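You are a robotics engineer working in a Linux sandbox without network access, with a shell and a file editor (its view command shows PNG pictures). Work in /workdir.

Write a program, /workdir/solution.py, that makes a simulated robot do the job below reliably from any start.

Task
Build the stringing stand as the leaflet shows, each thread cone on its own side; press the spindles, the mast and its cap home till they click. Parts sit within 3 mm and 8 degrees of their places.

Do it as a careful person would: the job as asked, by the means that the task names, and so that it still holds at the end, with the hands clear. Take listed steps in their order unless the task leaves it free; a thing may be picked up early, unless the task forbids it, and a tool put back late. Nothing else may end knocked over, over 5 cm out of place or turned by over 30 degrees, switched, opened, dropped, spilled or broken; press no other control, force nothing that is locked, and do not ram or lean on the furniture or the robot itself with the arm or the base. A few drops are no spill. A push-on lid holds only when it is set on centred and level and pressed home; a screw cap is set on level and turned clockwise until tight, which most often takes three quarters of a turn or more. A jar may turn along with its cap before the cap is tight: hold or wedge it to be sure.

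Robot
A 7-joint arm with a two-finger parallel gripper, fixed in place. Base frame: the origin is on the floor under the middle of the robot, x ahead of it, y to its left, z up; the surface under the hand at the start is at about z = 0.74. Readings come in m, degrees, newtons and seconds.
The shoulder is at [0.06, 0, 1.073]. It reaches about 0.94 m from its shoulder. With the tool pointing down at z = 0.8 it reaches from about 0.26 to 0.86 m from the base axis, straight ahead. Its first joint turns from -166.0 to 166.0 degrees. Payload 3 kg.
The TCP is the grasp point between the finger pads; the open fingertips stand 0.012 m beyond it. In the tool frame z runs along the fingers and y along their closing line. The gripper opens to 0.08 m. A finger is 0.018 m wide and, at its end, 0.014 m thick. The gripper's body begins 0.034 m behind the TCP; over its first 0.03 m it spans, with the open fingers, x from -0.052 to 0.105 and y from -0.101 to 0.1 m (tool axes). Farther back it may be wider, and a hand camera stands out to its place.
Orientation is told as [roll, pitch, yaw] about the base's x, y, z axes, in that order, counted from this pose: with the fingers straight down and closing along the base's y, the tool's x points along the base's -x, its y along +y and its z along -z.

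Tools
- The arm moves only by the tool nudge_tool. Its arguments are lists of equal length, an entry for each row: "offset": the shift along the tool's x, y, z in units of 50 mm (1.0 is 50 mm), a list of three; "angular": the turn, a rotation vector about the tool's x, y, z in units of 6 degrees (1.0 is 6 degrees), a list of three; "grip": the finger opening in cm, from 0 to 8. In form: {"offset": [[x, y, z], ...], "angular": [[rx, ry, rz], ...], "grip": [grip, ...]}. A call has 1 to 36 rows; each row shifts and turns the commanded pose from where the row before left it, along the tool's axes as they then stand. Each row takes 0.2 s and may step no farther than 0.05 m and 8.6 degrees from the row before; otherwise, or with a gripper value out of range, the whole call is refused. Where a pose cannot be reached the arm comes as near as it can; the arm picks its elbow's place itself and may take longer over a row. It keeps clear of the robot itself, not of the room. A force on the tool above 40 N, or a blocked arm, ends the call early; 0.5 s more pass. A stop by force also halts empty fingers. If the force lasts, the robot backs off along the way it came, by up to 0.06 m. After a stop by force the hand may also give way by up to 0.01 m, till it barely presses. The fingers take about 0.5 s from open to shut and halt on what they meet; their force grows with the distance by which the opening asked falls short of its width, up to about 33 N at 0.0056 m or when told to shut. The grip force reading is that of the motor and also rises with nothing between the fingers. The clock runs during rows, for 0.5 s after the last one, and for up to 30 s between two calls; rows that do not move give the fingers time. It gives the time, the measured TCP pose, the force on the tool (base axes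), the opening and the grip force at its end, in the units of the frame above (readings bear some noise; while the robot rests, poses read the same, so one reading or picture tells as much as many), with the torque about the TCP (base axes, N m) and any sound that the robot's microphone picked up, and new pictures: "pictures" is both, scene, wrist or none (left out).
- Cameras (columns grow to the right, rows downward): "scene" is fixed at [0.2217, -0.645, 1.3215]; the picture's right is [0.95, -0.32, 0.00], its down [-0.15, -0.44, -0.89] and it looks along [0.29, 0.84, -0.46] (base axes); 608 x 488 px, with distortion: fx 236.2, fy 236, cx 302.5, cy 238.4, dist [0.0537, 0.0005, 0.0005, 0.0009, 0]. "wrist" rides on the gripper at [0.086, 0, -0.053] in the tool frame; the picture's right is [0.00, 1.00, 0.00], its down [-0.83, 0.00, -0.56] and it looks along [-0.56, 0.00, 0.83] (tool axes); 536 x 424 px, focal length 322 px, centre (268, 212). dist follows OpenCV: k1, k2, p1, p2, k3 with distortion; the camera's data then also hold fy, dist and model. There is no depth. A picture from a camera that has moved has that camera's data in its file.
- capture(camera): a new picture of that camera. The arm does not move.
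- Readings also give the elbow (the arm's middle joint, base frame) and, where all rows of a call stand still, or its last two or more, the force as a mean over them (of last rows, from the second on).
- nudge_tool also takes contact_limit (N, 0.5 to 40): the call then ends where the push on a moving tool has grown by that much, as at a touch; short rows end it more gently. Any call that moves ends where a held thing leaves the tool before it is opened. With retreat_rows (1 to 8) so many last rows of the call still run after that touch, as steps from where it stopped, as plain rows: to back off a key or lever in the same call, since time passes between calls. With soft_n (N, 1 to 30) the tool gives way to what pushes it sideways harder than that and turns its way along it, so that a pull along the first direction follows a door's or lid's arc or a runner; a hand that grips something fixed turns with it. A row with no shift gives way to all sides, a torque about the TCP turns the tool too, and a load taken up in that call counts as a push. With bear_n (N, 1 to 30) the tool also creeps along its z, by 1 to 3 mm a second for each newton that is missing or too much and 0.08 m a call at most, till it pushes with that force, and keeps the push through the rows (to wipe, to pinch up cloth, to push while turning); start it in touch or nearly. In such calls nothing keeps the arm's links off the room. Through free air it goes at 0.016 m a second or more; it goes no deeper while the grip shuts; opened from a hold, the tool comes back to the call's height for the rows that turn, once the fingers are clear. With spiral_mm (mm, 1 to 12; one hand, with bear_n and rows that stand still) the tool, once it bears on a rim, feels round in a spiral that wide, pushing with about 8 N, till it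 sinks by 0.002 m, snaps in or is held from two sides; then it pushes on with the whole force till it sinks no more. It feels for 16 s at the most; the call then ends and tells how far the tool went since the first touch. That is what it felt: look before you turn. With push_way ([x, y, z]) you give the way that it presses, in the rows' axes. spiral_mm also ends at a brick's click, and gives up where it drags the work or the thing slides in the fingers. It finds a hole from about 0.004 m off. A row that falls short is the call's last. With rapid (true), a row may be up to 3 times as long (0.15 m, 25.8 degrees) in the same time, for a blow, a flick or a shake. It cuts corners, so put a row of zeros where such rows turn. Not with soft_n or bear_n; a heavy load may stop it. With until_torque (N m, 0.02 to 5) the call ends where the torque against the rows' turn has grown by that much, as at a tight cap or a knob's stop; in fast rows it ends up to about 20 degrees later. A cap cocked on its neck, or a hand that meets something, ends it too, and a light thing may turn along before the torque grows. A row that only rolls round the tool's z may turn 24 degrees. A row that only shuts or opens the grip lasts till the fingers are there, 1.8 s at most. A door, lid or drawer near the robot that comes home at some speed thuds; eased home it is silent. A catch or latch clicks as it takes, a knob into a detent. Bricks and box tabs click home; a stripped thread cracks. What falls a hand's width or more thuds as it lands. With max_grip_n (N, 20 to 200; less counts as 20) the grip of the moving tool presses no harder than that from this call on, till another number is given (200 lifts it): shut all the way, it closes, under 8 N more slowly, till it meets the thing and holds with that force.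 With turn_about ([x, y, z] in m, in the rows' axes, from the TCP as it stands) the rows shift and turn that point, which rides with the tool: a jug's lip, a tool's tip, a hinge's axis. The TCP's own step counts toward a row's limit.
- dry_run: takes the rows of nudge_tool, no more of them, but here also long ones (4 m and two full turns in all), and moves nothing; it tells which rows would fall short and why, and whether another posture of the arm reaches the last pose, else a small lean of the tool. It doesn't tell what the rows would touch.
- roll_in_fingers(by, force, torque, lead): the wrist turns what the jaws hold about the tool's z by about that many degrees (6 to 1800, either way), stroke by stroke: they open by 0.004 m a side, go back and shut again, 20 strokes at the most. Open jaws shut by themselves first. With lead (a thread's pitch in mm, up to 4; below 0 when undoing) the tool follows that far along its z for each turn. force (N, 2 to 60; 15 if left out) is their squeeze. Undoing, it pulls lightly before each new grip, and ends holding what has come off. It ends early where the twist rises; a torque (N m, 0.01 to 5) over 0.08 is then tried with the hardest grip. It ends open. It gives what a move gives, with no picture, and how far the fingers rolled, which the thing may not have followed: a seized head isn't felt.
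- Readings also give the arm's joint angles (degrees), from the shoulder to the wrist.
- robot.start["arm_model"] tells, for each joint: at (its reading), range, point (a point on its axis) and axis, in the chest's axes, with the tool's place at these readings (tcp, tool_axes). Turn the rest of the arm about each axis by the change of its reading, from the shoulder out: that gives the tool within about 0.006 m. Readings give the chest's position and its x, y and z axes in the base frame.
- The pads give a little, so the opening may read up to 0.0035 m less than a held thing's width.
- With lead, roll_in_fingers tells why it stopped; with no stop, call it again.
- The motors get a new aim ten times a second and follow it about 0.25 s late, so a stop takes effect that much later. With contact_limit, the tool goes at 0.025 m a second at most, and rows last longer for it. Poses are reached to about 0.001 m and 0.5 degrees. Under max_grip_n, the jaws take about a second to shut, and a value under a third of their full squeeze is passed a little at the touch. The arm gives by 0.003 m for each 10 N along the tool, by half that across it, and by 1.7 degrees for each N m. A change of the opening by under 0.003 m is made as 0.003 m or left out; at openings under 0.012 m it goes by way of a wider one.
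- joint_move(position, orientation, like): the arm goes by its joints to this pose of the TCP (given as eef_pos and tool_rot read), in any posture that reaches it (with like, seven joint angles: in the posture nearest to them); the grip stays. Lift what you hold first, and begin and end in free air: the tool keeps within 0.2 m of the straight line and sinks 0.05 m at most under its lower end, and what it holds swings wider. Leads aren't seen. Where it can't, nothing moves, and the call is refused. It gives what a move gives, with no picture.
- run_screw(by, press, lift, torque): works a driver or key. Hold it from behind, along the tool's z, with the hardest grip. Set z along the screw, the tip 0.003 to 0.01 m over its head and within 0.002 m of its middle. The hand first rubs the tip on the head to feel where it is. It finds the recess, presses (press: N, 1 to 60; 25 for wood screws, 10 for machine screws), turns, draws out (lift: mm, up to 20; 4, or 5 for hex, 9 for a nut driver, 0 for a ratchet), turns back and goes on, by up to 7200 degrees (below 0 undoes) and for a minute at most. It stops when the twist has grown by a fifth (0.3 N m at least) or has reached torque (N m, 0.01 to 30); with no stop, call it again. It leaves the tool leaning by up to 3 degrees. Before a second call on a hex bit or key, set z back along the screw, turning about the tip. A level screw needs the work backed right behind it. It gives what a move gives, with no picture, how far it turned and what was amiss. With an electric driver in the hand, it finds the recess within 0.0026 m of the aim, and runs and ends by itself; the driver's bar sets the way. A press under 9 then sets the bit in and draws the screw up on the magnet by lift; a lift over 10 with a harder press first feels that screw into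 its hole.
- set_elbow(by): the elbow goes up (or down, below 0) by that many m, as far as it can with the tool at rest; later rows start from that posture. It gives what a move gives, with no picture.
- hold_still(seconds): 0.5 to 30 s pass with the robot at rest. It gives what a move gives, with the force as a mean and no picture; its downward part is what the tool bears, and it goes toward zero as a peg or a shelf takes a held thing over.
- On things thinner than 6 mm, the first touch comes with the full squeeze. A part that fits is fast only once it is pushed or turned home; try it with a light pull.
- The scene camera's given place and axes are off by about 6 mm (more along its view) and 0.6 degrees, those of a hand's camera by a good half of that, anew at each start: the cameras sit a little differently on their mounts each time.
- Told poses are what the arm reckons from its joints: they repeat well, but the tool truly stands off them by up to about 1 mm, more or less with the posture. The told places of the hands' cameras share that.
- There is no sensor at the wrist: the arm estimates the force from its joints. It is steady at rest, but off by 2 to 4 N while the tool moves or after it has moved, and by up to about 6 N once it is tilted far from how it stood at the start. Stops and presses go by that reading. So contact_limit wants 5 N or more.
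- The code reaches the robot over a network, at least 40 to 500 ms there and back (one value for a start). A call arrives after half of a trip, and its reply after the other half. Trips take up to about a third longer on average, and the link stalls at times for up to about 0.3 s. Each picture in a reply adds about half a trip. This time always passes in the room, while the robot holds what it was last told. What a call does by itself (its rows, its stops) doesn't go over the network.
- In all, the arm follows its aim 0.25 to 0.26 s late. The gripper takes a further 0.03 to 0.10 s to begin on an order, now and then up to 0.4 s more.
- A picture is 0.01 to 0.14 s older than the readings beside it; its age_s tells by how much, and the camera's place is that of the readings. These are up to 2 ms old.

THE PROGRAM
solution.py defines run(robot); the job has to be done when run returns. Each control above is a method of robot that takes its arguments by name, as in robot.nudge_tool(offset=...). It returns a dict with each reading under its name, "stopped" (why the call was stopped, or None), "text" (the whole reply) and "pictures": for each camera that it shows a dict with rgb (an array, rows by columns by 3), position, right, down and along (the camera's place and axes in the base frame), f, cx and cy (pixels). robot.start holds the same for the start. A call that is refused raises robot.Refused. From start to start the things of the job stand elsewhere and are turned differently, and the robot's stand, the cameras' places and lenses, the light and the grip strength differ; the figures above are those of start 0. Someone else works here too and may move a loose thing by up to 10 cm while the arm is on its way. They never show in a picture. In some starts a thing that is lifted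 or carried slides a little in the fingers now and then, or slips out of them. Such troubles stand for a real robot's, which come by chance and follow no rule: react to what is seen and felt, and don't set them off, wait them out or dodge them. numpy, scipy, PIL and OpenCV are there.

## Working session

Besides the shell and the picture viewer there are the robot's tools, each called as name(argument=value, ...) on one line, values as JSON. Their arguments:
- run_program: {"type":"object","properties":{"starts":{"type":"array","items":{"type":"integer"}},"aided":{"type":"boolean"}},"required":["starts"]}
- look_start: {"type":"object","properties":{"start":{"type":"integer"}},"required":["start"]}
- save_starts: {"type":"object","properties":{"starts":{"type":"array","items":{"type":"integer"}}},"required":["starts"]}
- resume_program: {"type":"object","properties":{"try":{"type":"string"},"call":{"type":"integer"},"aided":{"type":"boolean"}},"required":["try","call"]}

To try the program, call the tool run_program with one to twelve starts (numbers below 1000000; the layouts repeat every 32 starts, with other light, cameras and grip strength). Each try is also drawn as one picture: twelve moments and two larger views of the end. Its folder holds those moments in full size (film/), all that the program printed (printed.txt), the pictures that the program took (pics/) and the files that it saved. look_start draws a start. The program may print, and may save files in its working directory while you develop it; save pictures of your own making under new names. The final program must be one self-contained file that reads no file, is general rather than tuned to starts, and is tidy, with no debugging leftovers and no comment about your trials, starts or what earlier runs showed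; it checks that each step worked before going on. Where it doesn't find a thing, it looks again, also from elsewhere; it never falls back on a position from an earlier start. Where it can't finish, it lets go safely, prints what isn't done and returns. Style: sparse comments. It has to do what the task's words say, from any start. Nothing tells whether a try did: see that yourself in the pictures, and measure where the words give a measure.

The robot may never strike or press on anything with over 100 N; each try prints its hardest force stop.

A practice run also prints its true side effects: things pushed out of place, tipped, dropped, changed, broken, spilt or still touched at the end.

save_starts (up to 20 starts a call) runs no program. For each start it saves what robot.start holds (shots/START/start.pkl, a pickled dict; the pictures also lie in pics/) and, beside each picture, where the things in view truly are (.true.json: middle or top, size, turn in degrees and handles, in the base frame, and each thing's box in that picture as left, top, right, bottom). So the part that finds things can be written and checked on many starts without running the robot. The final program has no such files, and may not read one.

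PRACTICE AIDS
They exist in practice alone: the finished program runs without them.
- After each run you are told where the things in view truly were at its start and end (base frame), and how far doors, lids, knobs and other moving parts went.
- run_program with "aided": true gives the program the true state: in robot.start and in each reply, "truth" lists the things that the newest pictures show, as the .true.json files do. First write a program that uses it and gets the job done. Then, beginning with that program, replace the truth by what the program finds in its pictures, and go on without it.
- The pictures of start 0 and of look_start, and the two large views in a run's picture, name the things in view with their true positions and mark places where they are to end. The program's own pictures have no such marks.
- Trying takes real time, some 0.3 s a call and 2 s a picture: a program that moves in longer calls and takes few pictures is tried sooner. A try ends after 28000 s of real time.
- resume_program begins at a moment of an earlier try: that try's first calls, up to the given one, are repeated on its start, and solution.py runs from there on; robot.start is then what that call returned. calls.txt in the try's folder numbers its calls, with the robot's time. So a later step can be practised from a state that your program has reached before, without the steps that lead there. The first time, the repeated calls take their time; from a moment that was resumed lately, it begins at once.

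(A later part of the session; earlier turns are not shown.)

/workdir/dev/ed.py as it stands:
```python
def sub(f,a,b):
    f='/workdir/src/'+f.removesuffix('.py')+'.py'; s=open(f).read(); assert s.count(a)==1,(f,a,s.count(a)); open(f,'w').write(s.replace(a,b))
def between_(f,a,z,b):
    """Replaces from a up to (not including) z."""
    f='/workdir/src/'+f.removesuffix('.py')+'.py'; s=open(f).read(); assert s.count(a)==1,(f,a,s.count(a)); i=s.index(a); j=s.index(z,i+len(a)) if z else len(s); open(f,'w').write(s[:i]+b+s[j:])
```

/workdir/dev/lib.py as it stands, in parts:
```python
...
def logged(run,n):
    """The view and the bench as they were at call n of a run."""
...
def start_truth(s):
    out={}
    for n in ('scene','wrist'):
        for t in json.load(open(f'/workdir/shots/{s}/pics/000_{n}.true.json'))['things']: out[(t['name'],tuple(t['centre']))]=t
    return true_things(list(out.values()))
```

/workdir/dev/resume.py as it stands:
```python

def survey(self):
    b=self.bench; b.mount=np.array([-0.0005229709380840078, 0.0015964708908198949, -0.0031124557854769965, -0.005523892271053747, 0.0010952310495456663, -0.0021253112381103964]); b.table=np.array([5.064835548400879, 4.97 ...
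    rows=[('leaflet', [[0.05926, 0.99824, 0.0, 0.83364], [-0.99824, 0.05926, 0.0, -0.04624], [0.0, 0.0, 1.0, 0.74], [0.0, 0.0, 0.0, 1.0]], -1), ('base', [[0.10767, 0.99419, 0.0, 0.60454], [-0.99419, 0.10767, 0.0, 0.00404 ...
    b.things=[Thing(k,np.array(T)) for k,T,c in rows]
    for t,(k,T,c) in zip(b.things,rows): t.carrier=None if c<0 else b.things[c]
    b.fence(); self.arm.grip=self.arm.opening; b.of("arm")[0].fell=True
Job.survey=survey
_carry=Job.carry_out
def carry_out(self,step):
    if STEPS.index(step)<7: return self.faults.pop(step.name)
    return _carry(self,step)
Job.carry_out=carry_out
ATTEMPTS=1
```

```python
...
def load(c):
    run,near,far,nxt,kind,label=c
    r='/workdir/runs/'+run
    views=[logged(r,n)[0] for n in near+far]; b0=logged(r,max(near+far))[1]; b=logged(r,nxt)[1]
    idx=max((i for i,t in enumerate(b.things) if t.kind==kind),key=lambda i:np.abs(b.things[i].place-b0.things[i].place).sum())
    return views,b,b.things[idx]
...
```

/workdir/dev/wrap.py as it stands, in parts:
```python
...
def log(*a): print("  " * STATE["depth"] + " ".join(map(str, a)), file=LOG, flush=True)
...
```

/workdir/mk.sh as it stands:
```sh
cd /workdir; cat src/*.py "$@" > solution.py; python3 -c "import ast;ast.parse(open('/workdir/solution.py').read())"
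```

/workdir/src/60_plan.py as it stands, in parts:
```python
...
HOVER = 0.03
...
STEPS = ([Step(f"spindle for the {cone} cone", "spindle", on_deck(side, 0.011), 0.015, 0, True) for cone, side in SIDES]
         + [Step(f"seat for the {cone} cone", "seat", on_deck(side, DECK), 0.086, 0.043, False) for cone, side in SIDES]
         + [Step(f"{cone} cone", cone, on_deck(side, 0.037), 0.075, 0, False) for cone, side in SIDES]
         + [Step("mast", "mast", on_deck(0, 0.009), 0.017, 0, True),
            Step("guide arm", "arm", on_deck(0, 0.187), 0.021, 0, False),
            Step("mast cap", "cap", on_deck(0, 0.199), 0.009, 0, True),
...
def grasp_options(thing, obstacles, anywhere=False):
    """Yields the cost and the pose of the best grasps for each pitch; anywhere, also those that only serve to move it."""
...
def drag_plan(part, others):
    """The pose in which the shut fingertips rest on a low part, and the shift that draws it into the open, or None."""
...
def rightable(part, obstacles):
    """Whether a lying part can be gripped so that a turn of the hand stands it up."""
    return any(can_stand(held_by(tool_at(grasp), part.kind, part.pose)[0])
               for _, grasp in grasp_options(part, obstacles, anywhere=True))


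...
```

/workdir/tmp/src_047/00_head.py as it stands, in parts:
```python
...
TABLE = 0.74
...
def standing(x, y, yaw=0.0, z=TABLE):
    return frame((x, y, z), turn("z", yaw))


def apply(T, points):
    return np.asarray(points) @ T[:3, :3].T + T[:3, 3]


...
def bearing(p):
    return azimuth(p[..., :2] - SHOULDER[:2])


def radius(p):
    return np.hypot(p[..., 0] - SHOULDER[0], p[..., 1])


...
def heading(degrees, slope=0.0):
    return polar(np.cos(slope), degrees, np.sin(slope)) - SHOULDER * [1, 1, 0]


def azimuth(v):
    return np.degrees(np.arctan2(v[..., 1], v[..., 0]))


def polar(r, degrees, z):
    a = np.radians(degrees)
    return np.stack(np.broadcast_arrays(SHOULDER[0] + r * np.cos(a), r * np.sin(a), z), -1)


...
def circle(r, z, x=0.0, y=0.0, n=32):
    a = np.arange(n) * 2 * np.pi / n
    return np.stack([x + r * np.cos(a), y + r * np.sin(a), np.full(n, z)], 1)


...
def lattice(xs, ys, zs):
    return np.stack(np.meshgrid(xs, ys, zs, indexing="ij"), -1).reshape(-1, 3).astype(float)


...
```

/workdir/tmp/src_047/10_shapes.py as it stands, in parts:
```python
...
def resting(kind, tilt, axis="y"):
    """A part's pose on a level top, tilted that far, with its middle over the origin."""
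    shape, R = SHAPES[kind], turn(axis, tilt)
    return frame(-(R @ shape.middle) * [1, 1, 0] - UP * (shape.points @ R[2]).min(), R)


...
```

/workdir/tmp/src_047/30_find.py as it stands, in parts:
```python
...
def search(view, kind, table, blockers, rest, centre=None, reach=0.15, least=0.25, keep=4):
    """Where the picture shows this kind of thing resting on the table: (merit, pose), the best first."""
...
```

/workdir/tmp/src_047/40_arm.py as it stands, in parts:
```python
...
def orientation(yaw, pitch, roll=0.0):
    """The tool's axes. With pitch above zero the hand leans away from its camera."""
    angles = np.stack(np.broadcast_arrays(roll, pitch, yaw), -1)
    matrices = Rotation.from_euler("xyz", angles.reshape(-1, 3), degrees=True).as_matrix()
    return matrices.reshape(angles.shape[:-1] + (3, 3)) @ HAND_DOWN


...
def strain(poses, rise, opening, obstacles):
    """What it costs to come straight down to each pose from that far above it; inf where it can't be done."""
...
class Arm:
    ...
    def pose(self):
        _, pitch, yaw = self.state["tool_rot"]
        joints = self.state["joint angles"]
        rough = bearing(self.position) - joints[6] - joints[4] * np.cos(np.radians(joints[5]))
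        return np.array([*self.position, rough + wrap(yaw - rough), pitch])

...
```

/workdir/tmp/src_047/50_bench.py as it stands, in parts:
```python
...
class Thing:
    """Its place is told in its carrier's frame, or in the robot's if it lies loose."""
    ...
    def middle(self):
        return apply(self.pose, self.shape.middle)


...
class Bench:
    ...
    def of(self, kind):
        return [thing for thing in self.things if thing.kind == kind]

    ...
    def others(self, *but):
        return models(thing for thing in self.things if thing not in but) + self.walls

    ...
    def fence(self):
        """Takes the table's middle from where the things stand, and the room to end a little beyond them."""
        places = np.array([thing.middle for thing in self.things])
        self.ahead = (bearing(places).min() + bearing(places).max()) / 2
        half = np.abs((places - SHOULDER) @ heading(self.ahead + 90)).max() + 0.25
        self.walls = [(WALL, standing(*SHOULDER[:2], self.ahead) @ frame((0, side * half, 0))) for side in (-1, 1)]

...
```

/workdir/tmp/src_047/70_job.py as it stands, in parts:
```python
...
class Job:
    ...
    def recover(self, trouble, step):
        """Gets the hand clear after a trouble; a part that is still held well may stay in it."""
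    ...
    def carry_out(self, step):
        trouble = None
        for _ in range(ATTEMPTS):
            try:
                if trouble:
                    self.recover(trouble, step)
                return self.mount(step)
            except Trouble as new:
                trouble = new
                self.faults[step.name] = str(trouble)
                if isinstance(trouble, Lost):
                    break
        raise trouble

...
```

```bash
cd /workdir && ls -d runs/*_start84; cat > dev/t_moves.py <<'E'
import re,glob,numpy as np
rows=[]
for f in sorted(glob.glob('/workdir/runs/0[2-4]*/log.txt')):
    L=open(f).read().splitlines()
    for i,l in enumerate(L):
        m=re.search(r'check view\d+ (\w+)\[(\S+) (\S+) .*-> False',l)
        if m:
            for k in L[i+1:i+8]:
                n=re.search(r'locate \(view\d+\) '+m.group(1)+r' .*-> \[(\S+) (\S+) ',k)
                if n:
                    a=np.array([float(m.group(2)),float(m.group(3))]); b=np.array([float(n.group(1)),float(n.group(2))])
                    d=np.linalg.norm(a-b)
                    if .025<d<.12: rows.append((f[14:-8],m.group(1),round(d,3),round(np.hypot(a[0]-.06,a[1]),3),round(np.hypot(b[0]-.06,b[1]),3)))
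                    break
for r in rows: print(*r)
print(len(glob.glob('/workdir/runs/0[2-4]*/log.txt')))
E
python3 dev/t_moves.py; cat > dev/t_r.py <<'E'
exec(open('/workdir/dev/lib.py').read())
R={}
for s in range(1000,1032):
    for k,T in start_truth(s):
        if k in('seat','cap','cup','arm','lime','violet'): R.setdefault(k,[]).append(round(float(radius(T[:3,3])),2))
for k,v in R.items(): print(k,len(v),sorted(v)[-12:])
E
python3 dev/t_r.py
```

```text
runs/025_start84
runs/046_start84
runs/048_start84
021_start20 violet 0.099 0.758 0.811
021_start21 violet 0.06 0.643 0.643
021_start23 lime 0.086 0.535 0.621
021_start29 violet 0.062 0.648 0.597
022_start64 seat 0.076 0.417 0.42
022_start67 spindle 0.041 0.647 0.683
022_start70 lime 0.083 0.631 0.548
022_start72 arm 0.063 0.387 0.324
024_start127 arm 0.066 0.537 0.507
025_start79 leaflet 0.045 0.786 0.774
025_start82 lime 0.052 0.674 0.72
025_start84 arm 0.073 0.673 0.62
025_start88 seat 0.061 0.37 0.411
025_start89 seat 0.098 0.777 0.693
028_start82 seat 0.059 0.795 0.82
028_start83 seat 0.056 0.683 0.681
028_start85 cap 0.112 0.38 0.414
028_start87 cup 0.088 0.659 0.745
028_start89 arm 0.073 0.482 0.554
028_start91 block 0.025 0.646 0.657
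028_start91 block 0.026 0.657 0.68
029_start136 seat 0.078 0.712 0.711
029_start137 arm 0.089 0.461 0.508
029_start138 lime 0.053 0.485 0.535
030_start141 seat 0.068 0.336 0.379
030_start143 leaflet 0.045 0.785 0.775
030_start149 lime 0.098 0.289 0.26
030_start150 base 0.063 0.382 0.334
039_start1006 seat 0.081 0.578 0.645
039_start1039 leaflet 0.046 0.785 0.774
039_start1071 leaflet 0.048 0.783 0.766
039_start1090 cap 0.069 0.501 0.443
039_start1092 seat 0.063 0.832 0.805
039_start1097 seat 0.099 0.455 0.511
039_start1103 leaflet 0.045 0.785 0.774
039_start155 cup 0.05 0.655 0.631
046_start30 cap 0.041 0.259 0.287
046_start76 seat 0.091 0.627 0.713
047_start155 leaflet 0.028 0.707 0.703
047_start16 lime 0.073 0.712 0.671
047_start21 seat 0.088 0.621 0.662
048_start84 seat 0.05 0.877 0.908
141
seat 64 [0.75, 0.76, 0.77, 0.78, 0.79, 0.81, 0.81, 0.83, 0.84, 0.86, 0.86, 0.88]
lime 32 [0.71, 0.72, 0.72, 0.73, 0.74, 0.74, 0.75, 0.76, 0.77, 0.79, 0.88, 0.9]
violet 32 [0.72, 0.72, 0.72, 0.73, 0.75, 0.76, 0.76, 0.76, 0.76, 0.78, 0.79, 0.79]
arm 32 [0.61, 0.63, 0.64, 0.65, 0.67, 0.67, 0.67, 0.69, 0.69, 0.72, 0.74, 0.83]
cup 32 [0.69, 0.69, 0.7, 0.71, 0.72, 0.73, 0.74, 0.74, 0.75, 0.77, 0.81, 0.84]
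cap 31 [0.72, 0.73, 0.73, 0.74, 0.76, 0.76, 0.76, 0.78, 0.8, 0.8, 0.8, 0.85]
```

```bash
cd /workdir && python3 - <<'E'
exec(open('dev/ed.py').read())
between_('60_plan','''    top = np.array([*part.middle[:2], apply(part.pose, part.shape.points)[:, 2].max()])''','def rightable(','''    points = apply(part.pose, part.shape.points)
    top = np.array([*part.middle[:2], points[:, 2].max()])
    ways, leads = circle(0.03, 0, n=12), (0, 0.15, 0.25)
    yaws, pitches = bearing(top) + np.arange(-105, 200, 15), (0, 15, -15, 28, -28, 45)
    if part.kind == "arm" and abs(part.pose[2, 1]) > 0.7:
        # A bar on edge slides under flat fingertips, but their edge, set a little ahead, draws it over.
        yaws, pitches = azimuth(part.pose[:3, 2]) + np.arange(-360, 361, 180), (20, -20, 28, -28)
        ways, leads = 0.018 * heading(yaws[:2]), (0.12,)
    yaws, pitches, _ = lattice(yaws, pitches, 0).T
    R = orientation(yaws, pitches)
    lowest = 0.012 * R[:, :, 2] - 0.009 * R[:, :, 0] * np.sign(pitches)[:, None]
    ways = sorted(ways, key=merit, reverse=True)[:4]
    # A part beyond the grip's reach is drawn in by its near end.
    near_end = 0.85 * (points[radius(points).argmin()] - top) * [1, 1, 0]
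    touches = [(way, lead * way) for way, lead in product(ways, leads)] + [(-0.03 * heading(bearing(top)), near_end)]
    for way, lead in touches if top[2] < TABLE + 0.07 else ():
        poses = np.column_stack([top + lead - lowest, yaws, pitches])
        costs = sum(strain(poses + [*way * share, 0, 0], HOVER, 0, others) for share in (0, 1)) + (pitches / 10) ** 2
        if costs.min() < np.inf:
            return poses[costs.argmin()], way
    return None


''')
E
cat > dev/t_far.py <<'E'
exec(open('/workdir/dev/lib.py').read())
v,b=logged('048_start84',102)
part=[t for t in b.of('seat') if t.carrier is None][0]; part.place=standing(0.3641,0.8567); base=b.of('base')[0]
p=drag_plan(part,b.others(part)); print(p, p and (radius(p[0]),p[0][3]-bearing(p[0])))
for kind,tilt,yaw in (('seat',0,0),('cup',0,0),('cap',0,0),('arm',0,30),('arm',0,80),('spindle',90,60),('spindle',90,90)):
  line=f'{kind} {tilt} {yaw}: '
  for r in (.86,.87,.88,.89,.9,.91,.92,.93,.94,.96):
    part=Thing(kind,standing(*polar(r,0,0)[:2],yaw)@resting(kind,tilt))
    o=list(grasp_options(part,[],anywhere=True)); p=drag_plan(part,b.walls[:1])
    line+=' %.2f:%d/%s'%(r,len(o),p and 'y%.0fp%.0f'%(p[0][3],p[0][4]))
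  print(line)
E
OMP_NUM_THREADS=1 python3 dev/t_far.py
```

```text
(array([  0.35375676,   0.83288581,   0.77644924, 235.45683043,
        45.        ]), array([-0.01003551, -0.02827169, -0.        ])) (np.float64(0.8831714457298798), np.float64(164.88445031017255))
seat 0 0:  0.86:8/y-30p-28 0.87:6/y-30p-28 0.88:3/y-30p-28 0.89:0/None 0.90:0/None 0.91:0/None 0.92:0/None 0.93:0/None 0.94:0/None 0.96:0/None
cup 0 0:  0.86:10/y-30p-28 0.87:8/y-30p-28 0.88:6/y-30p-28 0.89:0/None 0.90:0/None 0.91:0/None 0.92:0/None 0.93:0/None 0.94:0/None 0.96:0/None
cap 0 0:  0.86:9/y-30p-28 0.87:7/y135p45 0.88:5/None 0.89:0/None 0.90:0/None 0.91:0/None 0.92:0/None 0.93:0/None 0.94:0/None 0.96:0/None
arm 0 30:  0.86:17/y-30p-28 0.87:15/y135p45 0.88:12/y-45p-15 0.89:9/y-45p-28 0.90:5/y-45p-28 0.91:3/y-45p-28 0.92:1/None 0.93:0/None 0.94:0/None 0.96:0/None
arm 0 80:  0.86:0/y-30p-28 0.87:0/y135p45 0.88:0/None 0.89:0/None 0.90:0/None 0.91:0/None 0.92:0/None 0.93:0/None 0.94:0/None 0.96:0/None
spindle 90 60:  0.86:0/y-30p-28 0.87:0/y135p45 0.88:0/None 0.89:0/None 0.90:0/None 0.91:0/None 0.92:0/None 0.93:0/None 0.94:0/None 0.96:0/None
spindle 90 90:  0.86:0/y-30p-28 0.87:0/y135p45 0.88:0/None 0.89:0/None 0.90:0/None 0.91:0/None 0.92:0/None 0.93:0/None 0.94:0/None 0.96:0/None
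```

```bash
cd /workdir && sed -i 's/b.walls\[:1\]/[(WALL,standing(5,5))]/' dev/t_far.py && OMP_NUM_THREADS=1 python3 dev/t_far.py
```

```text
(array([  0.35375676,   0.83288581,   0.77644924, 235.45683043,
        45.        ]), array([-0.01003551, -0.02827169, -0.        ])) (np.float64(0.8831714457298798), np.float64(164.88445031017255))
seat 0 0:  0.86:8/y180p28 0.87:6/y180p28 0.88:3/y165p45 0.89:0/y180p45 0.90:0/y180p45 0.91:0/y180p45 0.92:0/None 0.93:0/None 0.94:0/None 0.96:0/None
cup 0 0:  0.86:10/y180p28 0.87:8/y180p28 0.88:6/y165p45 0.89:0/y180p45 0.90:0/y180p45 0.91:0/y180p45 0.92:0/None 0.93:0/None 0.94:0/None 0.96:0/None
cap 0 0:  0.86:9/y180p28 0.87:7/y180p28 0.88:5/y165p45 0.89:0/y180p45 0.90:0/y180p45 0.91:0/None 0.92:0/None 0.93:0/None 0.94:0/None 0.96:0/None
arm 0 30:  0.86:17/y180p28 0.87:15/y165p45 0.88:12/y165p45 0.89:9/y180p45 0.90:5/y0p-15 0.91:3/y180p28 0.92:1/y180p28 0.93:0/y180p28 0.94:0/y165p45 0.96:0/None
arm 0 80:  0.86:0/y180p28 0.87:0/y165p45 0.88:0/y165p45 0.89:0/y180p45 0.90:0/y180p45 0.91:0/y165p45 0.92:0/None 0.93:0/None 0.94:0/None 0.96:0/None
spindle 90 60:  0.86:0/y180p28 0.87:0/y180p28 0.88:0/y165p45 0.89:0/y180p45 0.90:0/y165p45 0.91:0/y180p45 0.92:0/None 0.93:0/None 0.94:0/None 0.96:0/None
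spindle 90 90:  0.86:0/y180p28 0.87:0/y180p28 0.88:0/y165p45 0.89:0/y180p45 0.90:0/None 0.91:0/None 0.92:0/None 0.93:0/None 0.94:0/None 0.96:0/None
```

```bash
cd /workdir && sh mk.sh dev/wrap.py; cp -r src tmp/src_049
```

```text
(no output)
```

run_program(starts=[84,116,148,176,177,178])

```text
start 84: the program ran to its end; ended at 590 s after 249 calls; force stops 0; side effects: none; picture: runs/049_start84/film.png
truly, at the start (base frame, m): stringing stand base middle [0.396, 0.331, 0.753], turned -35.0 degrees; cone seat middle [0.535, 0.583, 0.751], turned 76.0 degrees; lime thread cone middle [0.408, 0.649, 0.798], turned -125.0 degrees; cone seat middle [0.389, 0.811, 0.751], turned 110.0 degrees; violet thread cone middle [0.629, 0.499, 0.798], turned -156.0 degrees; thread guide arm middle [0.68, 0.26, 0.746], turned -58.0 degrees; small bead cup middle [0.259, 0.503, 0.753], turned 164.0 degrees; cone spindle middle [0.669, 0.409, 0.803], turned -35.0 degrees; cone spindle middle [0.714, 0.377, 0.803], turned -35.0 degrees; square mast middle [0.759, 0.345, 0.85], turned -35.0 degrees; mast cap middle [0.797, 0.193, 0.75], turned -15.0 degrees
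truly, at the end (base frame, m): stringing stand base middle [0.396, 0.331, 0.753], turned -35.0 degrees; lime thread cone middle [0.351, 0.388, 0.835], turned 179.0 degrees; violet thread cone middle [0.465, 0.307, 0.835], turned 103.0 degrees; thread guide arm middle [0.407, 0.348, 0.932], turned 145.0 degrees; small bead cup middle [0.376, 0.303, 0.761], turned -16.0 degrees; square mast middle [0.408, 0.347, 0.849], turned -125.0 degrees; mast cap middle [0.408, 0.347, 0.948], turned 10.0 degrees
The stand is built.
249 calls 58 pics 555s cpu 130s

start 116: the program ran to its end; ended at 542 s after 255 calls; force stops 0; side effects: none; picture: runs/049_start116/film.png
truly, at the start (base frame, m): stringing stand base middle [0.396, 0.331, 0.753], turned -35.0 degrees; cone seat middle [0.535, 0.583, 0.751], turned 76.0 degrees; lime thread cone middle [0.408, 0.649, 0.798], turned -125.0 degrees; cone seat middle [0.389, 0.811, 0.751], turned 110.0 degrees; violet thread cone middle [0.629, 0.499, 0.798], turned -156.0 degrees; thread guide arm middle [0.68, 0.26, 0.746], turned -58.0 degrees; small bead cup middle [0.259, 0.503, 0.753], turned 164.0 degrees; cone spindle middle [0.669, 0.409, 0.803], turned -35.0 degrees; cone spindle middle [0.714, 0.377, 0.803], turned -35.0 degrees; square mast middle [0.759, 0.345, 0.85], turned -35.0 degrees; mast cap middle [0.797, 0.193, 0.75], turned -15.0 degrees
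truly, at the end (base frame, m): stringing stand base middle [0.396, 0.331, 0.753], turned -35.0 degrees; lime thread cone middle [0.35, 0.389, 0.835], turned 178.0 degrees; violet thread cone middle [0.466, 0.307, 0.835], turned 104.0 degrees; thread guide arm middle [0.408, 0.347, 0.932], turned 145.0 degrees; small bead cup middle [0.377, 0.302, 0.761], turned -17.0 degrees; square mast middle [0.408, 0.347, 0.849], turned -125.0 degrees; mast cap middle [0.408, 0.347, 0.948], turned 10.0 degrees
The stand is built.
255 calls 58 pics 534s cpu 122s

start 148: the program ran to its end; ended at 679 s after 285 calls; force stops 0; side effects: none; picture: runs/049_start148/film.png
truly, at the start (base frame, m): stringing stand base middle [0.396, 0.331, 0.753], turned -35.0 degrees; cone seat middle [0.535, 0.583, 0.751], turned 76.0 degrees; lime thread cone middle [0.408, 0.649, 0.798], turned -125.0 degrees; cone seat middle [0.389, 0.811, 0.751], turned 110.0 degrees; violet thread cone middle [0.629, 0.499, 0.798], turned -156.0 degrees; thread guide arm middle [0.68, 0.26, 0.746], turned -58.0 degrees; small bead cup middle [0.259, 0.503, 0.753], turned 164.0 degrees; cone spindle middle [0.669, 0.409, 0.803], turned -35.0 degrees; cone spindle middle [0.714, 0.377, 0.803], turned -35.0 degrees; square mast middle [0.759, 0.345, 0.85], turned -35.0 degrees; mast cap middle [0.797, 0.193, 0.75], turned -15.0 degrees
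truly, at the end (base frame, m): stringing stand base middle [0.396, 0.331, 0.753], turned -35.0 degrees; lime thread cone middle [0.351, 0.389, 0.835], turned 179.0 degrees; violet thread cone middle [0.466, 0.308, 0.835], turned 104.0 degrees; thread guide arm middle [0.408, 0.348, 0.932], turned 146.0 degrees; small bead cup middle [0.376, 0.303, 0.761], turned -16.0 degrees; square mast middle [0.408, 0.347, 0.849], turned -125.0 degrees; mast cap middle [0.408, 0.347, 0.948], turned 9.0 degrees
#98 travel: it slipped in the fingers
The stand is built.
285 calls 66 pics 601s cpu 142s

start 176: the program ran to its end; ended at 534 s after 258 calls; force stops 0; side effects: none; picture: runs/049_start176/film.png
truly, at the start (base frame, m): stringing stand base middle [0.536, -0.103, 0.753], turned -44.0 degrees; cone seat middle [0.491, 0.314, 0.751], turned -23.0 degrees; lime thread cone middle [0.737, 0.224, 0.798], turned -90.0 degrees; cone seat middle [0.712, 0.117, 0.751], turned -110.0 degrees; violet thread cone middle [0.612, 0.192, 0.798], turned 72.0 degrees; thread guide arm middle [0.512, -0.366, 0.746], turned 160.0 degrees; small bead cup middle [0.733, 0.339, 0.753], turned -118.0 degrees; cone spindle middle [0.715, -0.288, 0.803], turned -69.0 degrees; cone spindle middle [0.734, -0.34, 0.803], turned -69.0 degrees; square mast middle [0.754, -0.391, 0.85], turned -69.0 degrees; mast cap middle [0.702, 0.007, 0.75], turned 6.0 degrees
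truly, at the end (base frame, m): stringing stand base middle [0.536, -0.103, 0.753], turned -44.0 degrees; cone seat middle [0.5, -0.04, 0.777], turned -68.0 degrees; lime thread cone middle [0.499, -0.039, 0.835], turned -126.0 degrees; violet thread cone middle [0.599, -0.138, 0.835], turned 40.0 degrees; thread guide arm middle [0.55, -0.088, 0.932], turned 136.0 degrees; small bead cup middle [0.511, -0.128, 0.761], turned -167.0 degrees; square mast middle [0.55, -0.089, 0.849], turned 136.0 degrees; mast cap middle [0.55, -0.089, 0.948], turned -52.0 degrees
#98 take_hold: it is not where it was
The stand is built.
258 calls 62 pics 548s cpu 131s

start 177: the program ran to its end; ended at 516 s after 265 calls; force stops 0; side effects: none; picture: runs/049_start177/film.png
truly, at the start (base frame, m): stringing stand base middle [0.62, -0.1, 0.753], turned -90.0 degrees; cone seat middle [0.571, 0.305, 0.751], turned 99.0 degrees; lime thread cone middle [0.481, -0.012, 0.798], turned -14.0 degrees; cone seat middle [0.741, 0.081, 0.751], turned -38.0 degrees; violet thread cone middle [0.768, -0.126, 0.798], turned 144.0 degrees; thread guide arm middle [0.439, -0.386, 0.746], turned -80.0 degrees; small bead cup middle [0.662, 0.403, 0.753], turned -138.0 degrees; cone spindle middle [0.67, -0.282, 0.803], turned -112.0 degrees; cone spindle middle [0.649, -0.333, 0.803], turned -112.0 degrees; square mast middle [0.629, -0.384, 0.85], turned -112.0 degrees; mast cap middle [0.742, -0.205, 0.75], turned 4.0 degrees
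truly, at the end (base frame, m): stringing stand base middle [0.62, -0.1, 0.753], turned -90.0 degrees; lime thread cone middle [0.64, -0.03, 0.835], turned -15.0 degrees; violet thread cone middle [0.639, -0.17, 0.835], turned 90.0 degrees; thread guide arm middle [0.64, -0.1, 0.932], turned 91.0 degrees; small bead cup middle [0.586, -0.1, 0.761], turned 124.0 degrees; square mast middle [0.64, -0.1, 0.849], turned -90.0 degrees; mast cap middle [0.64, -0.1, 0.948], turned 65.0 degrees
#193 take_hold: it is not where it was
The stand is built.
265 calls 62 pics 574s cpu 159s

start 178: the program ran to its end; ended at 683 s after 277 calls; force stops 0; side effects: none; picture: runs/049_start178/film.png
truly, at the start (base frame, m): stringing stand base middle [0.529, 0.348, 0.753], turned -129.0 degrees; cone seat middle [0.527, 0.642, 0.751], turned -155.0 degrees; lime thread cone middle [0.347, 0.609, 0.798], turned -130.0 degrees; cone seat middle [0.35, 0.793, 0.751], turned 148.0 degrees; violet thread cone middle [0.457, 0.547, 0.798], turned 59.0 degrees; thread guide arm middle [0.704, 0.177, 0.746], turned -76.0 degrees; small bead cup middle [0.208, 0.632, 0.753], turned -48.0 degrees; cone spindle middle [0.778, 0.346, 0.803], turned -62.0 degrees; cone spindle middle [0.803, 0.297, 0.803], turned -62.0 degrees; square mast middle [0.829, 0.248, 0.85], turned -62.0 degrees; mast cap middle [0.39, 0.366, 0.75], turned -147.0 degrees
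truly, at the end (base frame, m): stringing stand base middle [0.529, 0.348, 0.753], turned -129.0 degrees; lime thread cone middle [0.589, 0.391, 0.835], turned 162.0 degrees; violet thread cone middle [0.502, 0.282, 0.835], turned 37.0 degrees; thread guide arm middle [0.545, 0.336, 0.932], turned -128.0 degrees; small bead cup middle [0.502, 0.369, 0.761], turned -51.0 degrees; square mast middle [0.545, 0.335, 0.849], turned 142.0 degrees; mast cap middle [0.545, 0.335, 0.948], turned 164.0 degrees
#117 take_hold: it is not where it was
The stand is built.
277 calls 66 pics 798s cpu 309s
```

```bash
cd /workdir && cat > dev/mkresume.py <<'E'
import pickle,sys,numpy as np
run,n,done,upto=sys.argv[1],int(sys.argv[2]),int(sys.argv[3]),int(sys.argv[4]); extra=sys.argv[5] if len(sys.argv)>5 else ''
d=pickle.load(open(f'/workdir/runs/{run}/v{n}.pkl','rb'))
rows=[(k,np.round(T,5).tolist(),c) for k,T,c in d['things']]
open('/workdir/dev/resume.py','w').write(f'''

def survey(self):
    b=self.bench; b.mount=np.array({d['mount'].tolist()}); b.table=np.array({np.array(d['table']).tolist()})
    rows={rows}
    b.things=[Thing(k,np.array(T)) for k,T,c in rows]
    for t,(k,T,c) in zip(b.things,rows): t.carrier=None if c<0 else b.things[c]
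    b.fence(); self.arm.grip=self.arm.opening; {extra}
Job.survey=survey
_carry=Job.carry_out
def carry_out(self,step):
    if not {done}<=STEPS.index(step)<{upto}: return self.faults.pop(step.name)
    return _carry(self,step)
Job.carry_out=carry_out
''')
E
python3 dev/mkresume.py 048_start84 99 3 4 && sh mk.sh dev/wrap.py dev/resume.py; sed -n 97,103p runs/048_start84/calls.txt | cut -c1-150
```

```text
97 268.1 s nudge_tool
98 276.3 s nudge_tool
99 276.7 s capture
100 281.1 s nudge_tool
101 283.3 s nudge_tool
102 283.6 s capture
103 289.3 s nudge_tool
```

resume_program(try="048_start84", call=99)

```text
start 84: the program ran to its end; ended at 495 s after 65 calls; force stops 0; side effects: none; picture: runs/050_start84/film.png
truly, at the start (base frame, m): stringing stand base middle [0.396, 0.331, 0.753], turned -35.0 degrees; cone seat middle [0.535, 0.583, 0.751], turned 76.0 degrees; lime thread cone middle [0.408, 0.649, 0.798], turned -125.0 degrees; cone seat middle [0.389, 0.811, 0.751], turned 110.0 degrees; violet thread cone middle [0.629, 0.499, 0.798], turned -156.0 degrees; thread guide arm middle [0.68, 0.26, 0.746], turned -58.0 degrees; small bead cup middle [0.259, 0.503, 0.753], turned 164.0 degrees; cone spindle middle [0.669, 0.409, 0.803], turned -35.0 degrees; cone spindle middle [0.714, 0.377, 0.803], turned -35.0 degrees; square mast middle [0.759, 0.345, 0.85], turned -35.0 degrees; mast cap middle [0.797, 0.193, 0.75], turned -15.0 degrees
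truly, at the end (base frame, m): stringing stand base middle [0.396, 0.331, 0.753], turned -35.0 degrees; cone seat middle [0.351, 0.388, 0.777], turned -18.0 degrees; lime thread cone middle [0.408, 0.649, 0.798], turned -125.0 degrees; cone seat middle [0.466, 0.307, 0.777], turned -75.0 degrees; violet thread cone middle [0.629, 0.499, 0.798], turned -156.0 degrees; thread guide arm middle [0.68, 0.26, 0.746], turned -58.0 degrees; small bead cup middle [0.259, 0.503, 0.753], turned 164.0 degrees; cone spindle middle [0.351, 0.388, 0.802], turned -70.0 degrees; cone spindle middle [0.465, 0.307, 0.802], turned -88.0 degrees; square mast middle [0.759, 0.345, 0.85], turned -35.0 degrees; mast cap middle [0.797, 0.193, 0.75], turned -15.0 degrees
The stand is built.
65 calls 18 pics 133s cpu 54s
```

```bash
cd /workdir && python3 - <<'E'
exec(open('dev/ed.py').read())
sub('70_job','''                if trouble:
                    self.recover(trouble, step)
''','''                if trouble:
                    print(f"Trying again: {step.name} ({trouble})")
                    self.recover(trouble, step)
''')
E
cat src/20_fit.py src/30_find.py
```

```text
# ---------------------------------------------------------------- pictures and edge fitting

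class View:
    """A picture of the hand's camera, with the hand as it stood."""

    def __init__(self, picture, tool, opening, mount):
        self.rgb = np.asarray(picture["rgb"], np.float32)
        self.height, self.width = self.rgb.shape[:2]
        axes = np.stack([picture["right"], picture["down"], picture["along"]], 1)
        self.told = frame(apply(tool, CAMERA), Rotation.from_matrix(axes).as_matrix())
        self.f = picture["f"]
        self.centre = np.array([picture["cx"], picture["cy"]]) - 0.5
        self.tool, self.opening = tool, opening
        self.remount(mount)
        soft = cv2.GaussianBlur(self.rgb, (0, 0), 1.0)
        self.level = np.log(soft + 8)
        self.gx = cv2.Sobel(np.log(soft + 25), cv2.CV_32F, 1, 0, scale=0.125)
        self.gy = cv2.Sobel(np.log(soft + 25), cv2.CV_32F, 0, 1, scale=0.125)

    @cached_property
    def edges(self):
        """For eight directions of the normal, how clearly an edge shows near each pixel."""
        normals = circle(1, 0, n=16)[:8, :2].astype(np.float32)
        return np.stack([cv2.GaussianBlur(cv2.dilate(clearness(self.gx, self.gy, *n), np.ones((3, 3), np.uint8)), (0, 0), 1)
                         for n in normals])

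    @cached_property
    def free(self):
        """The pixels that show neither the border nor a finger."""
        return np.pad(~self.covered(self.fingers())[4:-4, 4:-4], 4)

    def glare(self, table):
        """The pixels in and round a patch that is too bright for the camera."""
        burnt = ((self.rgb[..., 1] > 170 + 0.3 * np.exp(table[1])) & self.free).astype(np.uint8)
        return cv2.dilate(cv2.erode(burnt, np.ones((13, 13), np.uint8)), np.ones((91, 91), np.uint8))

    def covered(self, things):
        mask = np.zeros((self.height, self.width), np.uint8)
        for shape, T in things:
            for solid in shape.solids:
                cv2.fillConvexPoly(mask, cv2.convexHull(self.project(apply(T, solid.points)).astype(np.int32)), 1)
        return cv2.dilate(mask, np.ones((7, 7), np.uint8)) > 0

    def is_free(self, points):
        columns, rows = self.project(points).round().astype(int).T
        return self.free[rows.clip(0, self.height - 1), columns.clip(0, self.width - 1)]

    def remount(self, mount):
        self.pose = self.told @ frame(mount[:3], Rotation.from_rotvec(mount[3:]).as_matrix())
        self.eye = self.pose[:3, 3]

    def local(self, points):
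        return (points - self.eye) @ self.pose[:3, :3]

    def project(self, points):
        q = self.local(points)
        return self.centre + self.f * q[..., :2] / np.maximum(q[..., 2:], 0.01)

    def on_plane(self, pixels, z):
        flat = (np.asarray(pixels, float) - self.centre) / self.f
        rays = np.concatenate([flat, np.ones_like(flat[..., :1])], -1) @ self.pose[:3, :3].T
        return self.eye + rays * (z - self.eye[2]) / np.minimum(rays[..., 2:], -0.05)

    def inside(self, pixels, border=4):
        return ((pixels > border) & (pixels < np.array([self.width, self.height]) - 1 - border)).all(-1)

    def fingers(self):
        return [(FINGERS[side], self.tool @ frame((0, side * self.opening / 2, 0))) for side in (-1, 1)]

    def pads(self):
        return [(self, PAD_BORDERS[side], self.tool @ frame((0, side * self.opening / 2, 0), turn("y", 180)), [])
                for side in (-1, 1)]

    def sees(self, points, blockers):
        seen = self.inside(self.project(points)) & (self.local(points)[:, 2] > 0.02)
        for shape, T in list(blockers) + self.fingers():
            if not seen.any():
                break
            back = inverse(T)
            eye, local = apply(back, self.eye), apply(back, points)
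            rays = local - eye
            along = np.clip(rays @ (shape.middle - eye) / (rays ** 2).sum(1), 0, 1)
            near = seen & (np.linalg.norm(eye + along[:, None] * rays - shape.middle, axis=1) < shape.size)
            if near.any():
                seen[near] = ~np.any([s.hides(eye, local[near]) for s in shape.solids], 0)
        return seen


def sample(image, pixels):
    grid = np.asarray(pixels, np.float32).reshape(len(pixels), -1, 2)
    out = cv2.remap(image, grid, None, cv2.INTER_LINEAR, borderMode=cv2.BORDER_REPLICATE)
    return out.reshape(pixels.shape[:-1] + image.shape[2:])


def spaced(loop, pixels, step):
    """Points along a closed line, evenly spaced in the picture, and the line's normals there."""
    sides = np.roll(pixels, -1, 0) - pixels
    lengths = np.linalg.norm(sides, axis=1) + 1e-9
    ends = np.cumsum(lengths)
    count = int(np.clip(ends[-1] / step, 6, 400 / step))
    at = (np.arange(count) + 0.5) * ends[-1] / count
    i = np.searchsorted(ends, at)
    part = 1 - (ends[i] - at) / lengths[i]
    points = loop[i] + part[:, None] * (np.roll(loop, -1, 0)[i] - loop[i])
    return points, np.stack([sides[i, 1], -sides[i, 0]], 1) / lengths[i, None]


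def outline(view, shape, T, blockers=(), step=2.5):
    """Points on the visible edges, in the thing's frame, and the edges' normals in the picture."""
    loops = []
    for solid in shape.solids:
        hull = cv2.convexHull(view.project(apply(T, solid.points)).astype(np.float32), returnPoints=False)
        loops.append(solid.points[hull[:, 0]])
    eye = apply(inverse(T), view.eye)
    loops += [mark for mark in shape.marks if (eye[2] > mark[0, 2] + 0.01 if mark[0, 2] else eye[2] < -0.01)]
    lines = [spaced(loop, view.project(apply(T, loop)), step) for loop in loops]
    points, normals = (np.vstack(part) for part in zip(*lines))
    seen = view.sees(apply(T, points), [(shape, T), *blockers])
    return points[seen], normals[seen]


def runs_along(view, pixels, normals, things):
    """Which of these edge points lie along an edge of the things."""
    along = np.zeros(len(pixels), bool)
    for shape, T in things:
        points, across = outline(view, shape, T, things)
        gaps = pixels[:, None] - view.project(apply(T, points))
        near = (np.abs((gaps * across).sum(2)) < 3) & (np.linalg.norm(gaps, axis=2) < 6)
        along |= (near & (np.abs(normals @ across.T) > 0.9)).any(1)
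    return along


def clearness(gx, gy, nx, ny):
    """How clearly these gradients show an edge with this normal, from 0 to 1."""
    across = np.linalg.norm(gx * nx + gy * ny, axis=-1)
    along = np.linalg.norm(gx * ny - gy * nx, axis=-1)
    clear = np.maximum(across - 1.5 * along, 0)
    return clear / (clear + 0.04)


def find_edges(view, pixels, normals, width):
    """The nearest clear edge along each normal: its offset in pixels and its weight."""
    steps = np.arange(-width - 2, width + 2.01, 0.5)
    tangents = normals[:, ::-1] * [1, -1]
    line = pixels[:, None] + steps[None, :, None] * normals[:, None]
    profile = sum(sample(view.rgb, line + k * tangents[:, None]) for k in (-1, 0, 1)) / 3
    slope = cv2.filter2D(profile, -1, np.array([[-1, -2, -1.5, 0, 1.5, 2, 1]], np.float32) / 8.5)
    slope = np.linalg.norm(slope, axis=2)
    peaks = (slope >= np.roll(slope, 1, 1)) & (slope >= np.roll(slope, -1, 1)) & (np.abs(steps) <= width)
    i = (peaks * np.sqrt(slope) * np.exp(-0.7 * (steps / width) ** 2)).argmax(1)
    rows = np.arange(len(i))
    before, peak, after = slope[rows, i - 1], slope[rows, i], slope[rows, (i + 1) % len(steps)]
    offsets = steps[i] + 0.25 * (before - after) / np.minimum(before - 2 * peak + after, -1e-6)
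    spots = pixels + offsets[:, None] * normals
    weights = clearness(sample(view.gx, spots), sample(view.gy, spots), normals[:, :1], normals[:, 1:]) * peaks[rows, i]
    return np.where(weights > 0, offsets, 0), weights


def fit_edges(scene, spread, widths=(4, 2.5, 1.5, 1.5), start=None):
    """Finds the parameters v for which scene(v), a list of (view, shape, pose, blockers), meets the
    edges in the pictures. spread is the prior's width for each parameter. Also gives the support."""
    spread = np.asarray(spread, float)
    v = np.zeros(len(spread)) if start is None else np.array(start, float)
    support = 0.0
    for width in widths:
        found = []
        for view, shape, T, blockers in scene(v):
            points, normals = outline(view, shape, T, blockers)
            if len(points) == 0:
                found.append((points, normals, normals, np.zeros(0)))
                continue
            pixels = view.project(apply(T, points))
            offsets, weights = find_edges(view, pixels, normals, width)
            found.append((points, normals, pixels + offsets[:, None] * normals, weights))
        weights = np.concatenate([f[3] for f in found])
        if len(weights) < 10:
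            return v, 0.0

        def misses(u):
            return np.concatenate([((view.project(apply(T, f[0])) - f[2]) * f[1]).sum(1)
                                   for (view, _, T, _), f in zip(scene(u), found)])

        miss = misses(v)
        J = np.stack([(misses(v + d) - miss) / 0.01 for d in np.diag(spread) * 0.01], 1)
        change = np.zeros(len(v))
        for _ in range(5):
            w = weights / (1 + ((miss + J @ change) / (0.3 * width)) ** 2)
            change = np.linalg.solve(J.T @ (J * w[:, None]) + np.eye(len(v)), -J.T @ (w * miss) - v / spread)
        v = v + change * spread
        support = float(np.mean(weights * np.exp(-(miss + J @ change) ** 2)))
    return v, support


# ---------------------------------------------------------------- finding things

def table_colour(views):
    pixels = lattice(np.arange(10, 530, 8), np.arange(10, 310, 8), 0)[:, :2]
    levels = [sample(view.level, pixels)[np.abs(radius(view.on_plane(pixels, TABLE)) - 0.55) < 0.2] for view in views]
    return np.median(np.vstack(levels), 0)


def likeness(level, table, kind, glare):
    """How well log colours match this kind of thing, from 0 to 1. Near glare, the sun may also have bleached it."""
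    mean, width = np.array(PAINT[kind])
    plain = table + np.linalg.solve(CHANNELS, mean)
    looks = [plain] + [np.minimum(plain + gain, WHITE) for gain in (0.7, 1.4, 2.1) if glare.any()]
    matches = [np.exp(-0.5 * (((level - look) @ CHANNELS.T / width) ** 2).sum(-1)) for look in looks]
    return np.where(glare, np.max(matches, 0), matches[0]).astype(np.float32)


def surround(view, shape, T):
    """Points on the table that show just outside a thing's silhouette."""
    pixels = np.clip(view.project(apply(T, shape.points)), -600, 1100)
    grown = (pixels[:, None] + circle(7, 0, n=8)[:, :2]).reshape(-1, 2)
    hull = cv2.convexHull(grown.astype(np.float32))[:, 0]
    return view.on_plane(spaced(hull, hull, 10)[0], TABLE)


def look_up(view, images, points, shifts, layer=0):
    """The images' mean over the points that are in sight, for each shift of them, and their share."""
    pixels = view.project(points + shifts[:, None]).round().astype(int)
    columns, rows = np.clip(pixels[..., 0], 0, view.width - 1), np.clip(pixels[..., 1], 0, view.height - 1)
    seen = view.free[rows, columns]
    return (images[layer, rows, columns] * seen).sum(1) / np.maximum(seen.sum(1), 1), seen.mean(1)


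def edge_match(view, shape, T, shifts, step, blockers=()):
    """How well a thing's outline meets the edges in the picture, for each shift, and the share in sight."""
    points, normals = outline(view, shape, T, blockers, step)
    if len(points) < 10:
        return np.zeros(len(shifts)), 0
    layers = np.round(np.arctan2(normals[:, 1], normals[:, 0]) * 8 / np.pi).astype(int) % 8
    return look_up(view, view.edges, apply(T, points), shifts, layers)


def best_shift(view, shape, T, blockers):
    """The shift of up to a centimetre at which a thing's outline meets the edges best."""
    ticks = np.linspace(-0.01, 0.01, 21)
    shifts = lattice(ticks, ticks, 0)
    return shifts[edge_match(view, shape, T, shifts, 4, blockers)[0].argmax()]


def colour_match(view, paint, shape, T, shifts):
    inner, share = look_up(view, paint[None], apply(T, shape.core), shifts)
    match = inner * (share > 0.45)
    likely = match > 0.35
    if likely.any():
        match[likely] *= 1 - 0.7 * look_up(view, paint[None], surround(view, shape, T), shifts[likely])[0]
    return match * likely


def refine(view, kind, T, blockers, riders=(), slack=0.004):
    """Shifts and turns a thing on the table till it meets the edges. Gives the support and the pose."""
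    shape = SHAPES[kind]
    middle = apply(T, shape.middle)
    members = [(shape, T), *riders]

    def change(v):
        return frame(middle) @ standing(*v, 0) @ frame(-middle)

    def scene(v):
        moved = [(s, change(v) @ U) for s, U in members]
        return [(view, s, U, [*blockers, *moved]) for s, U in moved]

    width = np.clip(slack * view.f / np.linalg.norm(middle - view.eye), 3, 10)
    turning = 4 if kind in PERIOD or abs(T[2, 2]) < 0.95 else 0.01
    v, support = fit_edges(scene, [1.5 * slack, 1.5 * slack, turning], np.geomspace(width, 1.5, 4))
    return support, change(v) @ T


def search(view, kind, table, blockers, rest, centre=None, reach=0.15, least=0.25, keep=4):
    """Where the picture shows this kind of thing resting on the table: (merit, pose), the best first."""
    shape, paint = SHAPES[kind], likeness(view.level, table, kind, view.glare(table))
    pixel = (view.eye[2] - TABLE) / view.f
    step = (5 if shape.size > 0.1 else 3.5) * pixel
    centre, reach = (view.on_plane(view.centre, TABLE), 0.5) if centre is None else (centre, reach)
    ticks = np.arange(-reach, reach, step)
    spots = lattice(centre[0] + ticks, centre[1] + ticks, 0)
    core = apply(rest, shape.core)
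    height = TABLE + core[:, 2].mean()
    blur = max(np.ptp(core[:, :2], axis=0).min() / 2, 0.004) / pixel
    near = cv2.GaussianBlur(cv2.dilate(paint, np.ones((5, 5), np.uint8)), (0, 0), 0.7 * blur)
    spots = spots[(np.abs(radius(spots) - 0.6) < 0.38) & (look_up(view, near[None], UP[None] * height, spots)[0] > 0.3)]
    spots = spots[view.sees(spots + UP * height, blockers)]
    period = 360 if abs(rest[2, 2]) < 0.95 else PERIOD.get(kind, 1)
    yaws = np.arange(0, period, min(np.degrees(1.3 * step / shape.size), 20))
    cells = np.floor(spots[:, :2] / (0.2 if shape.size > 0.08 else 0.1)) @ [1, 100]
    found = []
    for cell in np.unique(cells):
        here = spots[cells == cell]
        middle = here.mean(0)
        for yaw in yaws:
            if kind == "leaflet" and abs(wrap(yaw + 90 - bearing(middle))) > 45:
                continue
            T = standing(*middle[:2], yaw) @ rest
            colour = colour_match(view, paint, shape, T, here - middle)
            shifts, colour = (here - middle)[colour > least], colour[colour > least]
            if len(shifts) == 0:
                continue
            edges, share = edge_match(view, shape, T, shifts, max(3, 0.15 * shape.size / step))
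            merit = edges ** 2 * colour * share
            found += [(merit[i], frame(shifts[i]) @ T) for i in np.argsort(-merit)[:6]]
    found.sort(key=lambda f: -f[0])
    tried, results = [], []
    for _, T in found:
        if len(tried) == keep:
            break
        if all(apart(T[:3, 3], U[:3, 3]) > 3 * step or np.abs(T[:3, :3] - U[:3, :3]).max() > 0.3 for U in tried):
            tried.append(T)
            support, T = refine(view, kind, T, blockers, slack=step)
            results.append((support * colour_match(view, paint, shape, T, np.zeros((1, 3)))[0], T))
    return sorted(results, key=lambda f: -f[0])


def raise_along_sight(view, views, shape, T):
    """Of the poses that look like T in one picture, but lie higher or lean, the one that the others bear out."""
    middle, length = apply(T, shape.middle), T[:3, np.argmax(shape.high - shape.low)]
    ray = unit(view.eye - middle)
    found = []
    for lean in (0, -7, 7, -14, 14, -22, 22) if shape.size > 0.045 and abs(length[2]) < 0.5 else (0,):
        U = about(middle, lean * unit(np.cross(ray, length))) @ T
        rises = TABLE + np.arange(0, 0.033, 0.002) - apply(U, shape.points)[:, 2].min()
        shifts = rises[:, None] * ray / ray[2]
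        match = sum(np.multiply(*edge_match(other, shape, U, shifts, 4)) for other in views)
        found.append((match.max(), frame(shifts[match.argmax()]) @ U))
    return max(found, key=lambda f: f[0])


def fit_freely(views, shape, T, blockers):
    """Shifts and turns a thing in all ways till it meets the edges in these pictures."""
    middle = apply(T, shape.middle)

    def changed(v):
        return frame(v[:3]) @ about(middle, v[3:]) @ T

    v, _ = fit_edges(lambda v: [(view, shape, changed(v), blockers) for view in views],
                     [0.005] * 3 + [8] * 3, (5, 4, 3, 2, 1.5))
    return changed(v)


def fit_in_hand(view, shape, place, slack):
    """Fits a part between the pads, starting from this place in the tool's frame."""
    def changed(v):
        return frame(v[:3], Rotation.from_rotvec(v[3:], degrees=True).as_matrix()) @ place

    v, support = fit_edges(lambda v: [(view, shape, view.tool @ changed(v), [])],
                           [0.0008 * slack, 0.0004, 0.0005 * slack, 0.8, 1.5 * slack, 0.8], (5, 3, 2, 1.5, 1.5))
    return support, changed(v)


def slid_places(view, shape, place, keep=4):
    """The likeliest places to which a part may have swung between the pads, and those to which it may have sunk."""
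    offsets = lattice(np.arange(-0.012, 0.0121, 0.0012), 0, np.arange(-0.004, 0.0041, 0.001))
    found = []
    for swing, slide in product(np.arange(-24, 25, 3), (0, 0.009, 0.018, 0.027)):
        moved = frame((0, 0, slide), turn("y", swing)) @ place
        match = edge_match(view, shape, view.tool @ moved, offsets @ view.tool[:3, :3].T, 4)[0]
        found.append((match.max(), frame(offsets[match.argmax()]) @ moved))
    sunk = [frame(-by * view.tool[2, :3] * [1, 0, 1]) @ place for by in np.arange(0.004, 0.033, 0.002)]
    return [moved for _, moved in sorted(found, key=lambda f: -f[0])[:keep]] + sunk
```

```bash
cd /workdir && sh mk.sh && rm -rf tmp/src_051 && cp -r src tmp/src_051 && cp solution.py tmp/solution_051.py && python3 -m pyflakes solution.py 2>&1 | head; awk 'length>125' solution.py | wc -l; grep -n "open(\|pickle\|truth" solution.py
```

```text
python3.13: No module named pyflakes
0
```

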